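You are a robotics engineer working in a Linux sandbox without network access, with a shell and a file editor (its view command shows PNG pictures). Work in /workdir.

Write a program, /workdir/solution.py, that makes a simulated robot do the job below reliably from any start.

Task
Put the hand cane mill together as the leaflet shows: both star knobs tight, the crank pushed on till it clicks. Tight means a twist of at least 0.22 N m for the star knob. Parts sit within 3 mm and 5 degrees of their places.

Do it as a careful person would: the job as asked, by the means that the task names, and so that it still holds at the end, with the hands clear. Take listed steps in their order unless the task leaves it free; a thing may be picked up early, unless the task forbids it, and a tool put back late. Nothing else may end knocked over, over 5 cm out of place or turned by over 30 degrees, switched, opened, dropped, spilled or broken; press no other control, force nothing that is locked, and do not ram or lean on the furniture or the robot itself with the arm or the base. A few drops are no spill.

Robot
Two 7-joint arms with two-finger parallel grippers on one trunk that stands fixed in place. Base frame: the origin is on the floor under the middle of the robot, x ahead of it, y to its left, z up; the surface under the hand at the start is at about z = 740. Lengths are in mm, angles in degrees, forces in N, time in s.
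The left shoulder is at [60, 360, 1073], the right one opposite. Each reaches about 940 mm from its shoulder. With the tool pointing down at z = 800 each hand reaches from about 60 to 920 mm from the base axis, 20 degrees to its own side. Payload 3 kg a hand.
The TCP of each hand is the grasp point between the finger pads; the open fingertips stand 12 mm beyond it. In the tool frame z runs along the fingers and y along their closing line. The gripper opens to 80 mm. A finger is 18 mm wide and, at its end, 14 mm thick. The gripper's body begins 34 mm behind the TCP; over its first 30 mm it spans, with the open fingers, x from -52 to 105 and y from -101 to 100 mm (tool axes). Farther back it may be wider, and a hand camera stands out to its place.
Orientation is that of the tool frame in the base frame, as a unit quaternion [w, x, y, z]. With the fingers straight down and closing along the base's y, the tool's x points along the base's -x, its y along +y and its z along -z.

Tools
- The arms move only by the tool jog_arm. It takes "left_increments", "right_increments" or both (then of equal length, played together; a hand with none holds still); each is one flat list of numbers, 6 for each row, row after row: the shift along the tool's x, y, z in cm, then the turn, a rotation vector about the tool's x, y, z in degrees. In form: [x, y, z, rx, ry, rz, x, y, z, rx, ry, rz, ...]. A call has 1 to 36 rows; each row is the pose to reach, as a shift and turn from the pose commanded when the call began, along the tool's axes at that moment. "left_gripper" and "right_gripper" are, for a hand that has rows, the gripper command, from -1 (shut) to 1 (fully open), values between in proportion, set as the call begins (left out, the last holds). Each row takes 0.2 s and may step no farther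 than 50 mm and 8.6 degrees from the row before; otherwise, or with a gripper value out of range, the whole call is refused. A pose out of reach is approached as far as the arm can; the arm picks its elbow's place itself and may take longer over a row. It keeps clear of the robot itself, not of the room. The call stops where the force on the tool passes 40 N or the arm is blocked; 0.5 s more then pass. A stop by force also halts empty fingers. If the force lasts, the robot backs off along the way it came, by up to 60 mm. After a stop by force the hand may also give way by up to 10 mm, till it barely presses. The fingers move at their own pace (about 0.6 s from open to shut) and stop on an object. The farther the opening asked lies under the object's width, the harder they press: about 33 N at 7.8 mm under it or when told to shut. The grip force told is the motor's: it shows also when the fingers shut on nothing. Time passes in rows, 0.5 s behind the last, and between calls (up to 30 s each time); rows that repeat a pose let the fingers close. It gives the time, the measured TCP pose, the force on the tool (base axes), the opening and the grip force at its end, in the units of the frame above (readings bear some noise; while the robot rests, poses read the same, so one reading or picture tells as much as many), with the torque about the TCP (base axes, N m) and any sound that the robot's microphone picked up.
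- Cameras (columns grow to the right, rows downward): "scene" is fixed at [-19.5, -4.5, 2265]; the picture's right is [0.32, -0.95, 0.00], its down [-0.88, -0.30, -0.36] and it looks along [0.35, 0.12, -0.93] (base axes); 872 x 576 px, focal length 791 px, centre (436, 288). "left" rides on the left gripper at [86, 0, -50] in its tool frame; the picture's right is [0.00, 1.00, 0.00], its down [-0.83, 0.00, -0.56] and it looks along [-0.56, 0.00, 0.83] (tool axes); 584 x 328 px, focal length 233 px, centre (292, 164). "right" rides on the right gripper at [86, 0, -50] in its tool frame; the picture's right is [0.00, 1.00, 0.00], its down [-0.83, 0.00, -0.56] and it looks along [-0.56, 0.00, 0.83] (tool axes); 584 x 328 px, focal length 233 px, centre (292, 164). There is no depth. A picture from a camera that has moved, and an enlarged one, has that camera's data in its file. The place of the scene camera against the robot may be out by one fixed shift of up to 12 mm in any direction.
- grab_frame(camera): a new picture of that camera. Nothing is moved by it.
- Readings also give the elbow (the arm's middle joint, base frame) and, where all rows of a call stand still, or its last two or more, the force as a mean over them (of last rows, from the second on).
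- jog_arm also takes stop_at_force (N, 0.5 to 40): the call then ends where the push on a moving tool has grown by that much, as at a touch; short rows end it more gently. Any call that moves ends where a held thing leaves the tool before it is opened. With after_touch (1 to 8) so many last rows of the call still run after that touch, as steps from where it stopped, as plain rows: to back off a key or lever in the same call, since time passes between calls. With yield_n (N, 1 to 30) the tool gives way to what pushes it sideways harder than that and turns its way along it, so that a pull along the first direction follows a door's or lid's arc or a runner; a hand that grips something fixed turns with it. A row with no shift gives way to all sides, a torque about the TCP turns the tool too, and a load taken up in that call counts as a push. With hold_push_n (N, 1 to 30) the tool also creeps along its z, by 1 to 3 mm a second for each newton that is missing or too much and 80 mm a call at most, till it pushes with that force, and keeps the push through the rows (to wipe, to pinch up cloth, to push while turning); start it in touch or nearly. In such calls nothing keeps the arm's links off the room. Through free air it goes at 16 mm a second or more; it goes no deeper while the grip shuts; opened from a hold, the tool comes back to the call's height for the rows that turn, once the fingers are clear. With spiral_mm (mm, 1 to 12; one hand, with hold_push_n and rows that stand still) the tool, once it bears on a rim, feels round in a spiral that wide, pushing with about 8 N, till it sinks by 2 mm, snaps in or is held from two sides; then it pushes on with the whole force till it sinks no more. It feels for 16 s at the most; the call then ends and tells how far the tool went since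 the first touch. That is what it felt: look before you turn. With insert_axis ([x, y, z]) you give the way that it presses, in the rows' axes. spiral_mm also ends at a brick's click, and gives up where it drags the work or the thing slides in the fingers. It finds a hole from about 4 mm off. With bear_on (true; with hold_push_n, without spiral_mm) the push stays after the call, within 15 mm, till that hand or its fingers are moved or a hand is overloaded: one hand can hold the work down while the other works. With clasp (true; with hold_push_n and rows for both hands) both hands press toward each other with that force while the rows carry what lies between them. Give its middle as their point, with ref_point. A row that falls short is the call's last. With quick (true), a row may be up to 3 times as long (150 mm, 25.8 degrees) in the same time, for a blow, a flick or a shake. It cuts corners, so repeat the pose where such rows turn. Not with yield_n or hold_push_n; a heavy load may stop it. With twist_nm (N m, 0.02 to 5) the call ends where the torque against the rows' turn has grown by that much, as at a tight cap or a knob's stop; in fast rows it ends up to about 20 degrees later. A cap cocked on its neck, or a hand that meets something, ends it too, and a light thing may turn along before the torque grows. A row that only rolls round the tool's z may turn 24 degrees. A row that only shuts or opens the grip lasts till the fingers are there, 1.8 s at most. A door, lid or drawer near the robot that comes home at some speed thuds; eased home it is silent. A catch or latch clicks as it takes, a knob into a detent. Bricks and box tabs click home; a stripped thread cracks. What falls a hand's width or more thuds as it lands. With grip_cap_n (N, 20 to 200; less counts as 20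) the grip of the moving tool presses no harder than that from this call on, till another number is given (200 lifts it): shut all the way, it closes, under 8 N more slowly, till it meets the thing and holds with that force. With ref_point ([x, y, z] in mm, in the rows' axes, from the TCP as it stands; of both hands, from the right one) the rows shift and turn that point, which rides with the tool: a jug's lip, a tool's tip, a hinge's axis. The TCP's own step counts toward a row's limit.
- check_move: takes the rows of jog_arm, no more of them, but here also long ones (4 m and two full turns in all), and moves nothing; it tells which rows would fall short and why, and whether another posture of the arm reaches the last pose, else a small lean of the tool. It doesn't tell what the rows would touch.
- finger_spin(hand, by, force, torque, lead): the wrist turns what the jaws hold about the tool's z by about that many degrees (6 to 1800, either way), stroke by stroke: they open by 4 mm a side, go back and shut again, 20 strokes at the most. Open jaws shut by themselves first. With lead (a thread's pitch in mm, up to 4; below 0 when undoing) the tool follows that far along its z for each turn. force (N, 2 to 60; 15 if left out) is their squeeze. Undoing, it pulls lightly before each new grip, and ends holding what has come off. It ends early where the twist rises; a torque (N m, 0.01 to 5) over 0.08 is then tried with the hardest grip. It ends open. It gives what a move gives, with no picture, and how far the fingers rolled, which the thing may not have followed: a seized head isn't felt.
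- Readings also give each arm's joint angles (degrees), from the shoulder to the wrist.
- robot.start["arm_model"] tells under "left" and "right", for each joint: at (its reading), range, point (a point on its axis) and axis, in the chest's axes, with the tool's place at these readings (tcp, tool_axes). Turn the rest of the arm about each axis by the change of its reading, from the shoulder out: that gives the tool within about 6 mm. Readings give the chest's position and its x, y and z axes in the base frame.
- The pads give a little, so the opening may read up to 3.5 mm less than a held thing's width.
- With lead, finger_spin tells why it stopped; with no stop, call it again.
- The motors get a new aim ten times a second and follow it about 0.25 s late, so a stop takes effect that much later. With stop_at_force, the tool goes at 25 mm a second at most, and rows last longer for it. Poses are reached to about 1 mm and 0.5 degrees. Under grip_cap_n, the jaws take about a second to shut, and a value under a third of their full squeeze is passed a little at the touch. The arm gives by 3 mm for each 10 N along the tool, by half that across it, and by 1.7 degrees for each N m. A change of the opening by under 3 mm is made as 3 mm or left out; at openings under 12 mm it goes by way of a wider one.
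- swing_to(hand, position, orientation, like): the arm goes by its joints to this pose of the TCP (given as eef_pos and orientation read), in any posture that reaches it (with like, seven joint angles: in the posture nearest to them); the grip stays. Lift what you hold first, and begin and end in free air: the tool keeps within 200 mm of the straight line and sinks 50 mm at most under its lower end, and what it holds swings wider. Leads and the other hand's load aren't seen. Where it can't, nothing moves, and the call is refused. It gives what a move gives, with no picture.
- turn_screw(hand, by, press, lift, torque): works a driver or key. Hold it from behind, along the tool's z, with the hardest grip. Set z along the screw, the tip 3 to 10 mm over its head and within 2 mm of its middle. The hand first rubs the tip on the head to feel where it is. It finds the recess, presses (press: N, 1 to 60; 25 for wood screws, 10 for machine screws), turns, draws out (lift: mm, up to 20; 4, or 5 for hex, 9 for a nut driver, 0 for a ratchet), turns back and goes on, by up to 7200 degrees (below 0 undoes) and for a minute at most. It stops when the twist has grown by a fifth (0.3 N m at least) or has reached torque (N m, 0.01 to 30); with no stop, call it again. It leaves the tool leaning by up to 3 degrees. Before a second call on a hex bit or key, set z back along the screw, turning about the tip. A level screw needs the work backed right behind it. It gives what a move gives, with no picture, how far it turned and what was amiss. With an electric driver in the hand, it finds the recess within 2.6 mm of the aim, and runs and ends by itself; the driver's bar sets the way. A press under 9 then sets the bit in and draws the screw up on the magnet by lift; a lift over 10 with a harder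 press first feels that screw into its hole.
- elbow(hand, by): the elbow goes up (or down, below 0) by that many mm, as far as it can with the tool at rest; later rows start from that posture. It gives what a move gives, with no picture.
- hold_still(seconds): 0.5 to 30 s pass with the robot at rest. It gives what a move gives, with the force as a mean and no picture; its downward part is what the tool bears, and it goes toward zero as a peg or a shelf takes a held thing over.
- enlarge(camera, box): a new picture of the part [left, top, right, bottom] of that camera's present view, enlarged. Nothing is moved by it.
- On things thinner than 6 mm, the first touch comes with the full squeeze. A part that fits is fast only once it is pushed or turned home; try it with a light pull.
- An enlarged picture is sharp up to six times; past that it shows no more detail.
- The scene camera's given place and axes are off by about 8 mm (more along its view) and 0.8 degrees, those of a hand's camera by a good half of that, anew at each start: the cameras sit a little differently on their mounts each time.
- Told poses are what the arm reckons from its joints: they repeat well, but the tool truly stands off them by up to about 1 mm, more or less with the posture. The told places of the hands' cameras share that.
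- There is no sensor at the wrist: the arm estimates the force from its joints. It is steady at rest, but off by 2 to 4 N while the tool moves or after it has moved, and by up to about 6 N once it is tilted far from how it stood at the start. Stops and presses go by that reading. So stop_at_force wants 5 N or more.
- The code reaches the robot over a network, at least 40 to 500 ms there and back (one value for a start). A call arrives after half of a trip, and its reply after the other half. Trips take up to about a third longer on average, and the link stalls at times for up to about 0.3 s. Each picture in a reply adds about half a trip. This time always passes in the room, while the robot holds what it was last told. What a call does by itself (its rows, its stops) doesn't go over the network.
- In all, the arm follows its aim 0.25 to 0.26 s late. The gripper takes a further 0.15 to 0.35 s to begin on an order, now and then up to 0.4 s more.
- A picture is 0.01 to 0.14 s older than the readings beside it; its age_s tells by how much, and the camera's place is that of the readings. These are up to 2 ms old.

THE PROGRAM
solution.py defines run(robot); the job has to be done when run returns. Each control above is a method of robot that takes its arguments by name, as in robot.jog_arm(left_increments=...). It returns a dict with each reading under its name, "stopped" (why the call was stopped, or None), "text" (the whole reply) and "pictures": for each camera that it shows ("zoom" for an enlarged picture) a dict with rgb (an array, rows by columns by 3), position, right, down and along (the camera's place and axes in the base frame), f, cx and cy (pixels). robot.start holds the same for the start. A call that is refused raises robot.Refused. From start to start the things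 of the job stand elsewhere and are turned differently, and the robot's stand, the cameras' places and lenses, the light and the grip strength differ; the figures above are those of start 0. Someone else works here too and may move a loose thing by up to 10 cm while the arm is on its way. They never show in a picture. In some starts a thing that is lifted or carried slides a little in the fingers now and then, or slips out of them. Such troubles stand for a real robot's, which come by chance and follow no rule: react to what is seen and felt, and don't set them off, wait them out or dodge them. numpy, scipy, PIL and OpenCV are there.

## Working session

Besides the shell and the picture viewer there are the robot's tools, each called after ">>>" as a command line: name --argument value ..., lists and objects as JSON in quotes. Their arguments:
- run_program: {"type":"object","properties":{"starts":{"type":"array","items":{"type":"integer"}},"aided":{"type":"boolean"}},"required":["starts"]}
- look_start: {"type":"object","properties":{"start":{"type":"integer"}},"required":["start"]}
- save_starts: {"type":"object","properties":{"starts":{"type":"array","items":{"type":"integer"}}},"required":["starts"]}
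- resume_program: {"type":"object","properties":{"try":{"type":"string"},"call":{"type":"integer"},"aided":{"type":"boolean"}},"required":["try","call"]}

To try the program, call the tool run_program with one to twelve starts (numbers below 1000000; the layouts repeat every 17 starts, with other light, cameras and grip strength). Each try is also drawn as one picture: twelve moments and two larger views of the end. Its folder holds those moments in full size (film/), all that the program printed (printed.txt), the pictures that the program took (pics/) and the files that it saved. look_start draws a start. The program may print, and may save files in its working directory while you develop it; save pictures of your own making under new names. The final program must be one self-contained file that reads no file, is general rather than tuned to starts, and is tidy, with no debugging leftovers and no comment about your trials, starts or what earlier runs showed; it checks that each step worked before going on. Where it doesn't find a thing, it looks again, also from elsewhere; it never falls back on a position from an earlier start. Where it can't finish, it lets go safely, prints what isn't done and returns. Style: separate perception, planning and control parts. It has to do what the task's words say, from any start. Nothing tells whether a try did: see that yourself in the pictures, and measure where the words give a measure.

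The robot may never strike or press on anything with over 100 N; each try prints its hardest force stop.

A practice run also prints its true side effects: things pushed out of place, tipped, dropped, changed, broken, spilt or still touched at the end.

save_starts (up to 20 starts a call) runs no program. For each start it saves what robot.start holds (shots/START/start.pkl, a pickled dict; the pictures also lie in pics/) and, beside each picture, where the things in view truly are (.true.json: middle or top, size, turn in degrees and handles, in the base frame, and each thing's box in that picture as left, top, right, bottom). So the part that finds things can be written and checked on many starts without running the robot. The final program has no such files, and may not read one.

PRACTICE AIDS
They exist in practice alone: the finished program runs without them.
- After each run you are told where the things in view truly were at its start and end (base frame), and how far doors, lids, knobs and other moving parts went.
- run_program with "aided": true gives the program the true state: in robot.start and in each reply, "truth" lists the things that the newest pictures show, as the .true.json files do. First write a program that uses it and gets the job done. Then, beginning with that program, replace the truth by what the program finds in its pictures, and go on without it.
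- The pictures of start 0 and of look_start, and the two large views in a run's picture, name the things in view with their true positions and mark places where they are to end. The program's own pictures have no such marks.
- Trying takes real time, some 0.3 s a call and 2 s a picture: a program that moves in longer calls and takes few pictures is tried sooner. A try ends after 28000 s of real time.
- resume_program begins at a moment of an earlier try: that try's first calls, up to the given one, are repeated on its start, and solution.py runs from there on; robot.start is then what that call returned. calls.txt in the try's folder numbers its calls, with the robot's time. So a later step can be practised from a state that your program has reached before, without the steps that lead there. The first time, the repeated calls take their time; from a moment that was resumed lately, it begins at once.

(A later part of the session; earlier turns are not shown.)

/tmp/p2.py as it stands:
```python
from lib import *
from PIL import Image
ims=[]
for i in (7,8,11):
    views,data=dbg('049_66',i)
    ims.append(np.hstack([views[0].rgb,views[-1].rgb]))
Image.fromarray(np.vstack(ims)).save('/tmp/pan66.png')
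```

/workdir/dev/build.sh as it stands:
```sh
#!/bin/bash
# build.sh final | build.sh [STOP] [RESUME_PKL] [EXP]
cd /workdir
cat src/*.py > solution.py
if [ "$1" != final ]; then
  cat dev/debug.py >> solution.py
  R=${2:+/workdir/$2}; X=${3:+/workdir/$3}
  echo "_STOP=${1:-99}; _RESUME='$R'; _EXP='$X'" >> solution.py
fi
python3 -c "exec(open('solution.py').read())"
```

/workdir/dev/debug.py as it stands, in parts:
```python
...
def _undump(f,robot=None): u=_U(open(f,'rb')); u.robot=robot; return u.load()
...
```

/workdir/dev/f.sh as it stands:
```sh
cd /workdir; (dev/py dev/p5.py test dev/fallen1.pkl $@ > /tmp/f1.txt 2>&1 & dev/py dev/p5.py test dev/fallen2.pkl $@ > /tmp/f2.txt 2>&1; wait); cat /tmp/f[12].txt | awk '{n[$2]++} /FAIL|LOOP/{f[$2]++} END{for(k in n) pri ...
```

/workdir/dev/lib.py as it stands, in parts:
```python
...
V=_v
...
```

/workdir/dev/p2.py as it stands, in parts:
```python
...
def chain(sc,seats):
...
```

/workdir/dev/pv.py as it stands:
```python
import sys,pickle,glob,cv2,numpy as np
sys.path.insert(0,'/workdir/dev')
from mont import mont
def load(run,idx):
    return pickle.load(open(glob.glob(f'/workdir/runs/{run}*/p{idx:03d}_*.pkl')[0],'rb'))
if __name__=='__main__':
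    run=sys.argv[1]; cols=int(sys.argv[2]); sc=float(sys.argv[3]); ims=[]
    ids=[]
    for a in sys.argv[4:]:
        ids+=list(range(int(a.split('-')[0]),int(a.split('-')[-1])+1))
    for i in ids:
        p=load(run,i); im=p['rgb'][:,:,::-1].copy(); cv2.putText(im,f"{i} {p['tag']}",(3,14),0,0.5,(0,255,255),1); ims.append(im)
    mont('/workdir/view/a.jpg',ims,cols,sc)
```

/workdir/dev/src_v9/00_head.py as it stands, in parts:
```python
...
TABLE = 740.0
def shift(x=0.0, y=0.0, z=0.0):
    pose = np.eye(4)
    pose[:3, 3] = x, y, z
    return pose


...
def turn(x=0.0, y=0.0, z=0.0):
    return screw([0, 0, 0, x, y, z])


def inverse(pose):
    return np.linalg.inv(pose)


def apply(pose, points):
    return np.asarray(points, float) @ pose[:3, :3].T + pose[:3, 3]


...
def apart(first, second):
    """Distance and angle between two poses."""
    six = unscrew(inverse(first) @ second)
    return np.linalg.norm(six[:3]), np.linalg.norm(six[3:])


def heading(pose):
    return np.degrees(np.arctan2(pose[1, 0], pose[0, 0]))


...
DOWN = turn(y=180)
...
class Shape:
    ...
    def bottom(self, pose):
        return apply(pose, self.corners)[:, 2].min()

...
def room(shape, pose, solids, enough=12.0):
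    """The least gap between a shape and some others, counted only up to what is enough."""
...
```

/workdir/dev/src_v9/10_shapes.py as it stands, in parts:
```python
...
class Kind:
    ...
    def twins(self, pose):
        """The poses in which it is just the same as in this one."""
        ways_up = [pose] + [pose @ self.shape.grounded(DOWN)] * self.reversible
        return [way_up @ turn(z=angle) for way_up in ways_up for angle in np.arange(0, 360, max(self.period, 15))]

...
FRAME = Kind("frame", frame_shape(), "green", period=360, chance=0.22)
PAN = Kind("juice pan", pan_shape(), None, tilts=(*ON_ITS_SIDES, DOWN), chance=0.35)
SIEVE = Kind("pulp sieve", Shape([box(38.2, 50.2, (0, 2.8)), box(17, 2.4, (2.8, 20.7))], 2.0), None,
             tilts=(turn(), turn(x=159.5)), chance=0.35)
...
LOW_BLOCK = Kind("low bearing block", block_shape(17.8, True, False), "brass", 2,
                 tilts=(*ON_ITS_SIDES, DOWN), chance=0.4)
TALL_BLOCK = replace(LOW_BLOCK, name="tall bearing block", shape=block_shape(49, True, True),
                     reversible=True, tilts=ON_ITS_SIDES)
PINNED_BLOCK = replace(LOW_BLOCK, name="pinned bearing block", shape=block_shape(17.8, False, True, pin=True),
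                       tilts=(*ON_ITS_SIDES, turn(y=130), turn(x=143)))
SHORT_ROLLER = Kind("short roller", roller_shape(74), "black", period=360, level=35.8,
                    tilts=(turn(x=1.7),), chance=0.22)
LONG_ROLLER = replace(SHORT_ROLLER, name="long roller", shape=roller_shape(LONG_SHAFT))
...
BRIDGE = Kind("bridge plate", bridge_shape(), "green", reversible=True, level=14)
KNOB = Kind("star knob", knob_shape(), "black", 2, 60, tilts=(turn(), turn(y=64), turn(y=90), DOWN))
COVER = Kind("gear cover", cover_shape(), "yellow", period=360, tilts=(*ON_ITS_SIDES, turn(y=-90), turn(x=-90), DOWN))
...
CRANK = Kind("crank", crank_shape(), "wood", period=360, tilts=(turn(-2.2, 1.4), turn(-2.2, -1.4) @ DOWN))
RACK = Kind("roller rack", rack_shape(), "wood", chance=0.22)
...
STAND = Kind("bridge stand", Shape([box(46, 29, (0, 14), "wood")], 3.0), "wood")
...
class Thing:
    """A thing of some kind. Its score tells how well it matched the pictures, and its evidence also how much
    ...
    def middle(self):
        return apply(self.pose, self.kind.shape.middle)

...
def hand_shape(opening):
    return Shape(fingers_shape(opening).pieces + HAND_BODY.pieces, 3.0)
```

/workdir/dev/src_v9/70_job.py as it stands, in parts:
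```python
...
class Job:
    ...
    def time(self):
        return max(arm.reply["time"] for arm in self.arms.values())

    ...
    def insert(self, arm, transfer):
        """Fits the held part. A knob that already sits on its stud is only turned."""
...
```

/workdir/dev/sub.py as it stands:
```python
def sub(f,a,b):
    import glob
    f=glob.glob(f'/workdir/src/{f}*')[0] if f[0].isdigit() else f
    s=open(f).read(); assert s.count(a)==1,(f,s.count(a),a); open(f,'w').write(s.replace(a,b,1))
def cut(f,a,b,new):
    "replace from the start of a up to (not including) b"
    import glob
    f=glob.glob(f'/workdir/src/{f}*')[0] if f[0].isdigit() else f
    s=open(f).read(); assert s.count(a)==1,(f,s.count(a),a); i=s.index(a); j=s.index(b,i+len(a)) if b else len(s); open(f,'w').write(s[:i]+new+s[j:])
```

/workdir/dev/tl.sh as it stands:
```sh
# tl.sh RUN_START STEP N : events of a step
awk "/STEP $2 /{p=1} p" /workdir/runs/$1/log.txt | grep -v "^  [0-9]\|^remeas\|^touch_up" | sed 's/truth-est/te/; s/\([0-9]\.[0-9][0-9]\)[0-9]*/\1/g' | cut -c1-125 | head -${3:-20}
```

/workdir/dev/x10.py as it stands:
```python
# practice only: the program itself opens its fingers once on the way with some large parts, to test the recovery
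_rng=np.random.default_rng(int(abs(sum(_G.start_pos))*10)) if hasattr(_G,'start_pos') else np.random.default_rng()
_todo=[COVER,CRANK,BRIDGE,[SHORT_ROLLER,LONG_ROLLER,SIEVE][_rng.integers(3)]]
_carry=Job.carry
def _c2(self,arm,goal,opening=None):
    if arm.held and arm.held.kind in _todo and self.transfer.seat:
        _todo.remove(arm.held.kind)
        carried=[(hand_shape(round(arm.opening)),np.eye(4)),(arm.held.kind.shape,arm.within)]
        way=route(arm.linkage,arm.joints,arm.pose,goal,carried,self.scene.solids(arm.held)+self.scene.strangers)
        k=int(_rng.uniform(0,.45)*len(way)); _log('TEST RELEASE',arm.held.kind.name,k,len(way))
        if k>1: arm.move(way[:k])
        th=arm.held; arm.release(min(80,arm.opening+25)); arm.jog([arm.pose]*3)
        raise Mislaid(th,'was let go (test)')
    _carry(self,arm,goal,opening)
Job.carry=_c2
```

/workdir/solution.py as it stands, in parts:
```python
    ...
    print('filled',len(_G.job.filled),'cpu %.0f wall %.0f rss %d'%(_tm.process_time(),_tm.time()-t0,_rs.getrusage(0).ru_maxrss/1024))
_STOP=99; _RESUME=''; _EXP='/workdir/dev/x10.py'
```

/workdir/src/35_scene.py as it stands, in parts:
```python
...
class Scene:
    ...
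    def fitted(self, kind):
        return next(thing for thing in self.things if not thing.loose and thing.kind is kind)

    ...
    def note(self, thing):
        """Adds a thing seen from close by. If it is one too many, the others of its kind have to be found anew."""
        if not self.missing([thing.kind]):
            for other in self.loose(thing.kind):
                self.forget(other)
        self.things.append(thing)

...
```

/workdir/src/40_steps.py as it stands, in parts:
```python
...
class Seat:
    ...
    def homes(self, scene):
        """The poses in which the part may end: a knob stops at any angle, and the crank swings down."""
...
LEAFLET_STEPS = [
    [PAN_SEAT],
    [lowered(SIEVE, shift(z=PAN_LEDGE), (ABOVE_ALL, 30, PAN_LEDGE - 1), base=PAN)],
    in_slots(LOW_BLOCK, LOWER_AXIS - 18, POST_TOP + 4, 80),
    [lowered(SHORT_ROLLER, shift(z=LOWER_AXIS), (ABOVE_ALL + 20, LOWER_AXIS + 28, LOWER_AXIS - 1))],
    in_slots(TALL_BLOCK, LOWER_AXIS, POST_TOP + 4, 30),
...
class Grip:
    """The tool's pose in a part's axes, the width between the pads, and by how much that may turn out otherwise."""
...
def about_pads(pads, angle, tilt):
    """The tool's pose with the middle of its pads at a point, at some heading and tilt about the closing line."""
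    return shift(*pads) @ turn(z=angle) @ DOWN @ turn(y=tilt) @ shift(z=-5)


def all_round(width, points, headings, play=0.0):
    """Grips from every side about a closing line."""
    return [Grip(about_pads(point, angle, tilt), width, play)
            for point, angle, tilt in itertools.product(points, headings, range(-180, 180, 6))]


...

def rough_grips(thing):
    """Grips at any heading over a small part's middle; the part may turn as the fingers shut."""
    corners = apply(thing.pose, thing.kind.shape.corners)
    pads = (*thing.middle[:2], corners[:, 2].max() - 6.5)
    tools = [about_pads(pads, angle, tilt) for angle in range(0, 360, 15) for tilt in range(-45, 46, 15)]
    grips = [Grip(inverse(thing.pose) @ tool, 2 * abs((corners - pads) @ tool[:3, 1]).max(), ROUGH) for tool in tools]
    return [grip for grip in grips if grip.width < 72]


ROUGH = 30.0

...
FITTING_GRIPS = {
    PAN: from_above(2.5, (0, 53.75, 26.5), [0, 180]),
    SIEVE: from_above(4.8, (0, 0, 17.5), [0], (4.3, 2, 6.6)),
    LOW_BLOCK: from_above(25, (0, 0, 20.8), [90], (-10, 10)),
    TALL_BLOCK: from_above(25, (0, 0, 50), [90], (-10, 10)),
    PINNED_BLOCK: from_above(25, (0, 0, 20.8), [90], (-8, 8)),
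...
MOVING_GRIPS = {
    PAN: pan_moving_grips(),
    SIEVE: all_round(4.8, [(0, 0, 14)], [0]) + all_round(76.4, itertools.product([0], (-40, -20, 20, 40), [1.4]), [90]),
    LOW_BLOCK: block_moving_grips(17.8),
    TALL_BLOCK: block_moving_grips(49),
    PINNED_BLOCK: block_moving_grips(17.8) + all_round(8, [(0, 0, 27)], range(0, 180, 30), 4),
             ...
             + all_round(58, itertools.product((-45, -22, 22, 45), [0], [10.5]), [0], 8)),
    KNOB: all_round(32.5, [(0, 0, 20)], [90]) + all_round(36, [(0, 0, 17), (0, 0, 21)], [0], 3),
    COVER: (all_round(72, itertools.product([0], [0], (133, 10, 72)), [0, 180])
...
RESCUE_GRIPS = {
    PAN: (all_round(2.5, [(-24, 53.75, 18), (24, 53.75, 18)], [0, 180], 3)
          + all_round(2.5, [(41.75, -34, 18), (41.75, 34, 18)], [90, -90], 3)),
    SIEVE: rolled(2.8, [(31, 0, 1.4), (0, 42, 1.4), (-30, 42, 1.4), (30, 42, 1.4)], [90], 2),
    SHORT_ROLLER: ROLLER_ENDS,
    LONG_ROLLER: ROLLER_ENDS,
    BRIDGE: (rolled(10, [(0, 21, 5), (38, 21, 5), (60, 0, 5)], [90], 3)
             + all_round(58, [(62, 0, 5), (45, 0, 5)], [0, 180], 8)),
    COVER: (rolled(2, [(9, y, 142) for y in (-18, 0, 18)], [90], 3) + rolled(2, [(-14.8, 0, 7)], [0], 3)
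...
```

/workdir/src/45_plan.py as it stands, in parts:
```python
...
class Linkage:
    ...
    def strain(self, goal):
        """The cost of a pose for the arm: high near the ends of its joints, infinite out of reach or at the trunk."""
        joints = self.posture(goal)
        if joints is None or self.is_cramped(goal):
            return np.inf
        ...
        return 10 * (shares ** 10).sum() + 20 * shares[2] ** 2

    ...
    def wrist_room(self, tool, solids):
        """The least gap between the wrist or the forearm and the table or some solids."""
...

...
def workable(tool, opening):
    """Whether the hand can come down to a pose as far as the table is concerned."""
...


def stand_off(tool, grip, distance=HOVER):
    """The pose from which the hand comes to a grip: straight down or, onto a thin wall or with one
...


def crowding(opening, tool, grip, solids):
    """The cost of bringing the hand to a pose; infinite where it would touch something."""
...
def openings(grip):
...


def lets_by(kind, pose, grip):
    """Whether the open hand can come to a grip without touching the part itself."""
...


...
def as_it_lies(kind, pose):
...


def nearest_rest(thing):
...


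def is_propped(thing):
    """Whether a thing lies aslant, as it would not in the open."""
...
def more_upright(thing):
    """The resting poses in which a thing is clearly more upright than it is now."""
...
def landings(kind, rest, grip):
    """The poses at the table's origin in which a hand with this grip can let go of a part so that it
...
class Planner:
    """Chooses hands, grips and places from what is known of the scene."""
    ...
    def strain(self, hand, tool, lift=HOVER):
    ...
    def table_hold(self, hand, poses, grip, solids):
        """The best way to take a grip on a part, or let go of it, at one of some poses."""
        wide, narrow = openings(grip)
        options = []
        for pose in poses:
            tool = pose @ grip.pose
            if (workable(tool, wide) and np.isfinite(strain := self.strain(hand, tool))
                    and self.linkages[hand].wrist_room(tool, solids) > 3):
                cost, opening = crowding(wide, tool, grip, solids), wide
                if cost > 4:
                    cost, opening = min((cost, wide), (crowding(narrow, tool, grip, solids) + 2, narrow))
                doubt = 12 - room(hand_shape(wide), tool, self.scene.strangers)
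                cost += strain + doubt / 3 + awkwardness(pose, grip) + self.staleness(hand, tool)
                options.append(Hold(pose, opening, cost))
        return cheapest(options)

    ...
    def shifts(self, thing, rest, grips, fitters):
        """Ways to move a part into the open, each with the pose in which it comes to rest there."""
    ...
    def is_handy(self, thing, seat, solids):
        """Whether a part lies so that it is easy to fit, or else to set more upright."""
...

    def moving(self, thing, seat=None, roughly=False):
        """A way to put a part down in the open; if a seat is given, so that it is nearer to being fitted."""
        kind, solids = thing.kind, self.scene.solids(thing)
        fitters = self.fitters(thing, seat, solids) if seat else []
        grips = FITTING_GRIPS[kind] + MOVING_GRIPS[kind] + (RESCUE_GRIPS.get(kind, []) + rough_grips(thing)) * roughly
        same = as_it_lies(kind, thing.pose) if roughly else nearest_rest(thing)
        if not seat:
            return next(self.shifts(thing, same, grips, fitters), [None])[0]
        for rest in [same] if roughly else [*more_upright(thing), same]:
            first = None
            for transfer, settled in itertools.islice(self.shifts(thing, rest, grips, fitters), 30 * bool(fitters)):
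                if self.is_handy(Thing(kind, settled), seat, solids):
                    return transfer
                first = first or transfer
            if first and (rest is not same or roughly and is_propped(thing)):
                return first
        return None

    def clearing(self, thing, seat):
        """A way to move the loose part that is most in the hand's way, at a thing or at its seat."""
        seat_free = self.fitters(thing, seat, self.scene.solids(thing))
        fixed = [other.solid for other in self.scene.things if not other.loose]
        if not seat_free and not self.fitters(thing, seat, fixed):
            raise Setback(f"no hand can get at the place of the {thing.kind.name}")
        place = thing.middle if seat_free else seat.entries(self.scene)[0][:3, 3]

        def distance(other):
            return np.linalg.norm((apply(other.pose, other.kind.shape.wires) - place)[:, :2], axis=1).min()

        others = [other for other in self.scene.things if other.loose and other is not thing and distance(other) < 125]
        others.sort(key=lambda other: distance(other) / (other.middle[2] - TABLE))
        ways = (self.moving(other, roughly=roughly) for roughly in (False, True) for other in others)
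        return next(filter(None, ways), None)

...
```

```bash
cd /workdir && sed -n '/^class Shape/,$p' src/00_head.py; sed -n '/^def held_pose/,/^def /p' src/30_search.py; grep -n "^def " src/00_head.py | cut -c1-80 | tr '\n' ';'
```

```text
class Shape:
    """A rigid union of convex pieces, with points along its edges and on its skin."""

    def __init__(self, pieces, spacing=1.5):
        self.pieces = list(pieces)
        self.spacing = spacing
        self.corners = np.vstack([piece.corners for piece in self.pieces])
        self.middle = (self.corners.min(0) + self.corners.max(0)) / 2
        self.radius = np.linalg.norm(self.corners - self.middle, axis=1).max()
        self.planes = np.vstack([piece.planes for piece in self.pieces]).astype(np.float32)
        self.firsts = np.cumsum([0] + [len(piece.planes) for piece in self.pieces[:-1]])

    def heights(self, points):
        return np.asarray(points, np.float32) @ self.planes[:, :3].T + self.planes[:, 3]

    def clearance(self, points):
        """How far, at least, each point lies outside the shape; below zero inside it."""
        return np.maximum.reduceat(self.heights(points), self.firsts, axis=1).min(axis=1)

    def hides(self, points, eye, margin):
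        """Whether the shape, grown by the margin, lies between each point and the eye."""
        here, there = self.heights(points) - margin, self.heights(eye) - margin
        with np.errstate(divide="ignore", invalid="ignore"):
            crossing = here / (here - there)
        enter = np.where(here > 0, np.where(there > 0, 2, crossing), 0)
        leave = np.where((there > 0) & (here <= 0), crossing, 1)
        return (np.maximum.reduceat(enter, self.firsts, axis=1)
                < np.minimum.reduceat(leave, self.firsts, axis=1)).any(axis=1)

    @cached_property
    def edges(self):
        """Points on the outer edges: place, direction and the normals on both sides."""
        rows = []
        for piece in self.pieces:
            for i, j, first, second in piece.edges():
                start, span = piece.corners[i], piece.corners[j] - piece.corners[i]
                count = max(1, round(np.linalg.norm(span) / self.spacing))
                rows += [(start + span * (k + 0.5) / count, span, first, second) for k in range(count)]
        place, span, first, second = np.transpose(rows, (1, 0, 2))
        outer = np.ones(len(place), bool)
        for normal in (first, second, unit(first + second)):
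            outer &= self.clearance(place + 0.3 * normal) > 0.1
        return place[outer], unit(span[outer]), first[outer], second[outer]

    @cached_property
    def skin(self):
        """Points spread over the outer faces: place, normal and tint."""
        chance = np.random.default_rng(0)
        places, normals, tints = [], [], []
        for piece in self.pieces:
            faces = piece.corners[piece.hull.simplices]
            areas = np.linalg.norm(np.cross(faces[:, 1] - faces[:, 0], faces[:, 2] - faces[:, 0]), axis=1) / 2
            count = int(areas.sum() / (2 * self.spacing) ** 2) + 1
            chosen = chance.choice(len(faces), count, p=areas / areas.sum())
            places.append(np.einsum("nk,nkd->nd", chance.dirichlet([1, 1, 1], count), faces[chosen]))
            normals.append(piece.hull.equations[chosen, :3])
            tints += [piece.tint or ""] * count
        places, normals = np.vstack(places), np.vstack(normals)
        outer = self.clearance(places + 0.3 * normals) > 0.1
        return places[outer], normals[outer], np.array(tints)[outer]

    @cached_property
    def wires(self):
        return np.vstack([self.corners, self.edges[0]])

    @cached_property
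    def cloud(self):
        return cKDTree(np.vstack([self.wires, self.skin[0]]))

    def bottom(self, pose):
        return apply(pose, self.corners)[:, 2].min()

    def grounded(self, pose):
        """A pose raised or lowered till the shape just touches height zero."""
        return shift(z=-self.bottom(pose)) @ pose

    def least_clearance(self, points, enough):
        low, high = self.corners.min(0) - enough, self.corners.max(0) + enough
        near = points[((points > low) & (points < high)).all(axis=1)]
        return min(float(self.clearance(near).min()), enough) if len(near) else enough


def room(shape, pose, solids, enough=12.0):
    """The least gap between a shape and some others, counted only up to what is enough."""
    least = enough
    for other, place in solids:
        relative = inverse(pose) @ place
        if shape.clearance(apply(relative, [other.middle]))[0] < other.radius + least:
            least = shape.least_clearance(apply(relative, other.wires), least)
            least = other.least_clearance(apply(inverse(relative), shape.wires), least)
    return least
31:def shift(x=0.0, y=0.0, z=0.0):;37:def screw(six):;44:def unscrew(pose):;48:def turn(x=0.0, y=0.0, z=0.0):;52:def inverse(pose):;56:def apply(pose, points):;60:def pose_from_axes(position, axes):;67:def blend(first, second, share):;71:def apart(first, second):;77:def heading(pose):;81:def unit(vectors):;85:def tipped(up):;121:def box(x, y, z, tint=None):;126:def lathe(profile, tint=None, at=(0, 0), sides=24):;132:def rod(radius, low, high, tint=None, at=(0, 0)):;136:def loft(sections, tint=None):;223:def room(shape, pose, solids, enough=12.0):;
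```

```bash
cd /workdir && sed -n 81,90p src/00_head.py; sed -n '/^def held_pose/,/^def \|^class /p' src/*.py; grep -h "slipped out" runs/0[345]*/log.txt | sort | uniq -c | cut -c1-50; sed -n '/^def crank_shape/,/^def /p' src/10_shapes.py
```

```text
def unit(vectors):
    return vectors / np.maximum(np.linalg.norm(vectors, axis=-1, keepdims=True), 1e-9)


def tipped(up):
    """The least turn that points a direction upward."""
    return turn(*Rotation.align_vectors([(0, 0, 1)], [up])[0].as_rotvec(degrees=True))


DOWN = turn(y=180)
def held_pose(views, thing, tool, opening, others):
    """Where a thing is in the fingers: as it was, unless it is clearly seen to have slid or turned."""
    kind = squeezed_buffer(opening) if thing.kind is BUFFER else thing.kind
    sag = 3 if kind is PAN else 0.4
    roll = FIXED if thing.kind in (PAN, SIEVE, BUFFER) else 0.4
    firm, slid = [0.4, 0.3, 0.4, sag, 0.7, roll], [4, 0.3, 4, sag, 6, 7 * roll]
    clearly, found = 0.03 if kind is COVER else 0.08, []
    for slack, reach, doubt in ((firm, 3, 0), (slid, 2, clearly), (slid, 6, clearly), (slid, 12, clearly + 0.04)):
        pose = fit(views, kind.shape, thing.pose, slack, reach, others, tool)
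        found.append((rated(views, kind, pose, others), doubt))
    return max(found, key=lambda entry: entry[0].score - entry[1])[0]


class Camera:
      4 !! SETBACK the bridge plate slipped out of
     27 !! SETBACK the crank slipped out of the fi
     12 !! SETBACK the gear cover slipped out of t
      8 !! SETBACK the juice pan slipped out of th
      5 !! SETBACK the long roller slipped out of 
     12 !! SETBACK the low bearing block slipped o
     16 !! SETBACK the pinned bearing block slippe
     10 !! SETBACK the pulp sieve slipped out of t
      1 !! SETBACK the short roller slipped out of
     17 !! SETBACK the tall bearing block slipped 
def crank_shape():
    pieces = [rod(12, 0, 24), rod(7.5, -0.15, 1), box((0, 98), 7, (16.6, 23.4)),
              lathe([(8.3, 24), (11.4, 32.6), (11.4, 88.4), (8.8, 94.5)], "wood", at=(88.7, 0))]
    return Shape([piece.moved(turn(x=90)) for piece in pieces])


def rack_shape():
```

```bash
cd /workdir && cat > dev/e_.py <<'E'
from sub import *
sub('40','''    KNOB: all_round(32.5, [(0, 0, 20)], [90]) + all_round(36, [(0, 0, 17), (0, 0, 21)], [0], 3),''',
'''    KNOB: all_round(32.5, [(0, 0, 20)], [90]) + all_round(35, [(0, 0, 17), (0, 0, 21)], [-15, 0, 15], 3),''')
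sub('40','''             + all_round(58, [(62, 0, 5), (45, 0, 5)], [0, 180], 8)),''','''             + all_round(58, [(62, 0, 5), (45, 0, 5), (30, 0, 14), (0, 0, 14)], [0, 180], 8)),''')
sub('45','''            if (workable(tool, wide) and np.isfinite(strain := self.strain(hand, tool))
                    and self.linkages[hand].wrist_room(tool, solids) > 3):''','''            if (workable(tool, wide) and np.isfinite(strain := self.strain(hand, tool))
                    and linkage.wrist_room(tool, solids) > 3 and np.isfinite(linkage.strain(stand_off(tool, grip)))):''')
sub('45','''        wide, narrow = openings(grip)
        options = []
''','''        wide, narrow = openings(grip)
        linkage, options = self.linkages[hand], []
''')
cut('45','    def moving(self, thing, seat=None, roughly=False):','    def clearing(','''    def moving(self, thing, seat=None, roughly=False):
        """A way to put a part down in the open; if a seat is given, so that it is nearer to being fitted."""
        kind, solids = thing.kind, self.scene.solids(thing)
        fitters = self.fitters(thing, seat, solids) if seat else []
        grips = FITTING_GRIPS[kind] + MOVING_GRIPS[kind] + RESCUE_GRIPS.get(kind, []) * roughly
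        ways = [(rest, grips, True) for rest in more_upright(thing) if seat]
        ways.append((nearest_rest(thing), grips, is_propped(thing)))
        if roughly:
            ways.append((as_it_lies(kind, thing.pose), grips + rough_grips(thing), is_propped(thing)))
        for rest, grips, is_gain in ways if fitters or not seat else []:
            first = None
            for transfer, settled in itertools.islice(self.shifts(thing, rest, grips, fitters), 30):
                if not seat or self.is_handy(Thing(kind, settled), seat, solids):
                    return transfer
                first = first or transfer
            if first and is_gain:
                return first
        return None

''')
E
dev/py dev/e_.py; grep -n "def clearing" src/45_plan.py; cat > dev/p8.py <<'E'
# p8.py RUN:DBGNO:STEP ... : plan from the scene of an identify dump
import sys; A=sys.argv[1:]
from p2 import *
from lib import _undump
for a in A:
    r,n,i=a.split(':'); views,(sc,kind,*_)=_undump(f'runs/{r.replace("_","_start")}/dbg/{int(n):03d}.pkl')
    seats=[s for s in LEAFLET_STEPS[int(i)] if not any(not t.loose and t.kind is s.kind and apart(t.pose,s.homes(sc)[0])[0]<10 for t in sc.things)]
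    t=time.time(); print(a,kind.name,' '.join(chain(sc,seats)),'%.0fs'%(time.time()-t),flush=True)
E
dev/py dev/p8.py 058_93:62:8 058_84:93:11 058_84:96:11 058_96:88:9 058_96:91:9 058_96:109:9 058_89:24:3 2>&1 | tail -12
```

```text
433:    def clearing(self, thing, seat):
058_93:62:8 bridge plate FAIL 0s
058_84:93:11 crank [cra:l12 w23 t27>58] l4 1s
058_84:96:11 crank [cra:l12 w23 t26>58] r6 0s
058_96:88:9 star knob [sta:l6 w35 t10>54] r2 1s
058_96:91:9 star knob [sta:r6 w35 t10>54] l2 1s
058_96:109:9 star knob [sta:l6 w35 t10>54] l2 1s
058_89:24:3 short roller l13 0s
```

```bash
cd /workdir && cat > dev/p9.py <<'E'
import sys; A=sys.argv[1:]
from p2 import *
from lib import _undump
from collections import Counter
for a in A:
    r,n,i=a.split(':'); views,(sc,kind,*_)=_undump(f'runs/{r.replace("_","_start")}/dbg/{int(n):03d}.pkl')
    th=sc.things[-1]; p=th.pose; pl=Planner(sc,L); so=sc.solids(th); c=Counter(); rest=as_it_lies(kind,p); seat=LEAFLET_STEPS[int(i)][0]
    print([(t.kind.name[:8],V(apply(inverse(p),t.middle),0),round(heading(inverse(p)@t.pose))) for t in sc.things if np.linalg.norm(t.middle-th.middle)<130 and (t.loose or t.kind in(FRAME,STAND,RACK))],pl.fitters(th,seat,so))
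    for g in FITTING_GRIPS[kind]+MOVING_GRIPS[kind]+RESCUE_GRIPS.get(kind,[]):
        for q in kind.twins(p):
            t=q@g.pose; w,nr=openings(g)
            if not workable(t,w): continue
            hs=[h for h in L if np.isfinite(pl.strain(h,t))]
            who='/'.join(o.kind.name[:8] for o in sc.things if o is not th and room(hand_shape(nr),t,[o.solid],2)<1.5)[:17]
            r='reach' if not hs else 'wrist' if not any(L[h].wrist_room(t,so)>3 for h in hs) else who if who else 'way' if np.isinf(crowding(nr,t,g,so)) else 'self' if not lets_by(kind,q,g) else 'land' if not landings(kind,rest,g) else 'land2' if not any(lets_by(kind,l,g) for l,_ in landings(kind,rest,g)) else 'ok'
            c[f'{g.width:.0f}{r}']+=1
    print(a,kind.name,dict(c))
E
dev/py dev/p9.py 058_93:62:8
```

```text
[('bridge s', '[3 -53 -12]', 13), ('bridge p', '[0 -0 5]', 0)] ['left', 'right']
058_93:62:8 bridge plate {}
```

View /workdir/runs/058_start93/dbg/062.jpg

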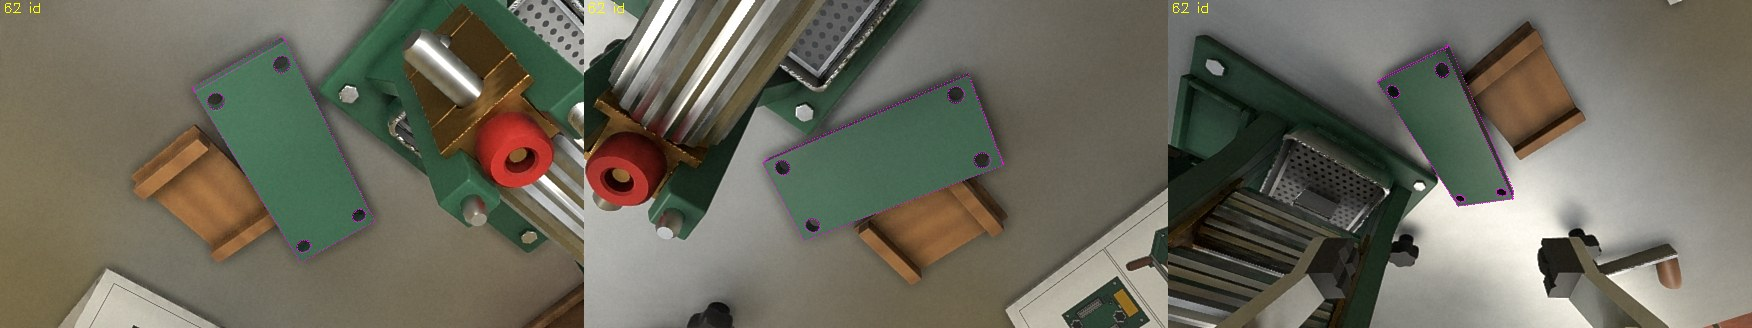

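```bash
cd /workdir && sed -n '/    def inspect/,/    def touch_up/p;/    def identify/,$p' src/35_scene.py; sed -n '/^def settled\|^def loosely\|^def tumbled\|^def refit/,/^def /p' src/*.py
```

```text
    def inspect(self, views, thing):
        """Measures a loose thing from close by, which also shows whether it was taken for its like."""
        others = self.solids(thing)
        seen = best(search(views, thing.kind, thing.pose, radius, span, others) for radius, span in ((0, 4), (10, 20)))
        return reconsider(views, seen, self.likes(thing.kind), others)

    def touch_up(self, views, thing):
    def identify(self, views, kind, spot, guesses):
        """Works out how a missing thing of a kind, or its like, lies at a spot. Tells whether one is there."""
        others, kinds = self.solids(), self.likes(kind)

        def likeliest(*groups):
            above = [thing for thing in itertools.chain(*groups) if thing.kind.shape.bottom(thing.pose) > TABLE - 4]
            return best([Thing(kind, shift(*spot)), *above])

        seen = likeliest(*(recognise(views, like, spot, like.lies, others) for like in kinds))
        askew = likeliest([search(views, seen.kind, seen.pose, 0, 0, others, free=True)],
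                          (search(views, kind, guess, 5, 60, others, free=True) for guess in guesses))
        if max(seen.score, askew.score) < 1.4 * kind.chance:
            askew = likeliest([askew], recognise_askew(views, kind, spot, others))
        if askew.score > seen.score + 0.07 and not (seen.convinces and in_place(askew.pose, kind.twins(seen.pose))):
            seen = askew
        seen = reconsider(views, seen, kinds, others)
        if seen.kind in (SHORT_ROLLER, LONG_ROLLER):
            seen.pose = seen.pose @ turn(y=np.degrees(np.arctan2(seen.pose[2, 0], seen.pose[2, 2])))
        if seen.convinces:
            self.note(seen)
        else:
            self.mirages.append(Thing(kind, guesses[0]))
        return seen.convinces
```

```bash
cd /workdir && cat > dev/e_.py <<'E'
from sub import *
sub('35','''        if seen.convinces:
            self.note(seen)
        else:
            self.mirages''','''        if seen.convinces:
            seen.pose = shift(z=max(TABLE - seen.kind.shape.bottom(seen.pose), 0)) @ seen.pose
            self.note(seen)
        else:
            self.mirages''')
cut('40','def rough_grips(thing):','ROUGH = 30.0','''def rough_grips(thing, exact):
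    """Level grips, in which a part may turn as the fingers shut: at any heading over
    the middle of a small part, and in place of those exact grips that are a little aslant."""
    corners = apply(thing.pose, thing.kind.shape.corners)
    pads = (*thing.middle[:2], corners[:, 2].max() - 6.5)
    tools = [about_pads(pads, angle, tilt) for angle in range(0, 360, 15) for tilt in range(-45, 46, 15)]
    ways = [(tool, 2 * abs((corners - pads) @ tool[:3, 1]).max()) for tool in tools]
    for twin, grip in itertools.product(thing.kind.twins(thing.pose), exact):
        tool = twin @ grip.pose
        if 5 < abs(roll := np.degrees(np.arctan2(tool[2, 1], -tool[2, 2]))) < 30:
            ways.append((tool @ shift(z=5) @ turn(x=roll) @ shift(z=-5), grip.width))
    return [Grip(inverse(thing.pose) @ tool, width, ROUGH) for tool, width in ways if width <= 72]


''')
E
dev/py dev/e_.py; dev/py -c "
import sys; sys.path.insert(0,'dev')
from lib import *
t=turn(x=12)@turn(z=20)@DOWN@turn(y=30); r=np.degrees(np.arctan2(t[2,1],-t[2,2])); print(r,(t@turn(x=r))[2,1])"; sed -i 's/^    t=time.time(); print(a/    th=sc.things[-1]; th.pose=shift(z=max(TABLE-th.kind.shape.bottom(th.pose),0))@th.pose\n&/' dev/p8.py; dev/py dev/p8.py 058_93:62:8; bash dev/f.sh
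```

```text
12.481005870454291 -8.619628183479585e-18
pulp_sieve 0/1; thing.pose), 0/2; "/workdir/src/45_plan.py", 0/4;  0/8; juice_pan 0/17; p=pl.next_transfer(seats) 0/2; "/workdir/dev/p2.py", 0/2; ','_'),V(m,0),'a%.0f'%ang,' 0/2; rough_grips() 0/2; = 0/2; "/workdir/dev/p5.py", 0/2; (most 0/2; 
f1.txt:TypeError: rough_grips() missing 1 required positional argument: 'exact'
f2.txt:TypeError: rough_grips() missing 1 required positional argument: 'exact'Traceback (most recent call last):
  File "/workdir/dev/p8.py", line 9, in <module>
    t=time.time(); print(a,kind.name,' '.join(chain(sc,seats)),'%.0fs'%(time.time()-t),flush=True)
                                              ~~~~~^^^^^^^^^^
  File "/workdir/dev/p2.py", line 15, in chain
    try: p=pl.next_transfer(seats)
           ~~~~~~~~~~~~~~~~^^^^^^^
  File "/workdir/src/45_plan.py", line 463, in next_transfer
    transfer = direct[pair] or self.moving(*pair) or self.clearing(*pair) or self.moving(*pair, roughly=True)
                                                                             ~~~~~~~~~~~^^^^^^^^^^^^^^^^^^^^^
  File "/workdir/src/45_plan.py", line 422, in moving
    ways.append((as_it_lies(kind, thing.pose), grips + rough_grips(thing), is_propped(thing)))
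                                                       ~~~~~~~~~~~^^^^^^^
TypeError: rough_grips() missing 1 required positional argument: 'exact'
```

```bash
cd /workdir && sed -i 's/grips + rough_grips(thing), is_propped/grips + rough_grips(thing, grips), is_propped/' src/45_plan.py; dev/py dev/p8.py 058_93:62:8 2>&1 | tail -3; bash dev/f.sh
```

```text
058_93:62:8 bridge plate [bri:l36 w58 t0>0] l2 6s
pulp_sieve 1/24; juice_pan 2/24; bridge_plate 3/24; crank 0/24; gear_cover 1/24; long_roller 0/24; short_roller 0/24; 
f1.txt:5 juice_pan [-68 115 21] a10 [pin:r4 w25 t0>0] FAIL 3s
f1.txt:11 juice_pan [-141 37 19] a7 FAIL 27s
f1.txt:14 pulp_sieve [11 162 32] a34 [sho:l2 w44 t0>2] FAIL 3s
f1.txt:48 bridge_plate [49 23 50] a55 FAIL 14s
f1.txt:52 bridge_plate [37 -86 28] a57 [sta:r5 w32 t6>6] FAIL 5s
f1.txt:55 bridge_plate [79 -34 23] a38 [sta:r5 w32 t6>6] FAIL 2s
f1.txt:63 gear_cover [104 218 42] a44 FAIL 4s
```

```bash
cd /workdir && python3 - <<'E'
s=open('dev/x10.py').read()
s=s.replace("_todo=[COVER,CRANK,BRIDGE,[SHORT_ROLLER,LONG_ROLLER,SIEVE][_rng.integers(3)]]","_todo=[k for k,p in ((PAN,.25),(SIEVE,.35),(LOW_BLOCK,.3),(TALL_BLOCK,.3),(PINNED_BLOCK,.4),(SHORT_ROLLER,.25),(LONG_ROLLER,.35),(BRIDGE,.6),(KNOB,.6),(COVER,1),(CRANK,1)) if _rng.random()<p]\nPATIENCE=900")
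open('dev/x10.py','w').write(s)
E
rm -rf dev/src_v10; cp -r src dev/src_v10; bash dev/build.sh 99 "" dev/x10.py
```

```text
(no output)
```

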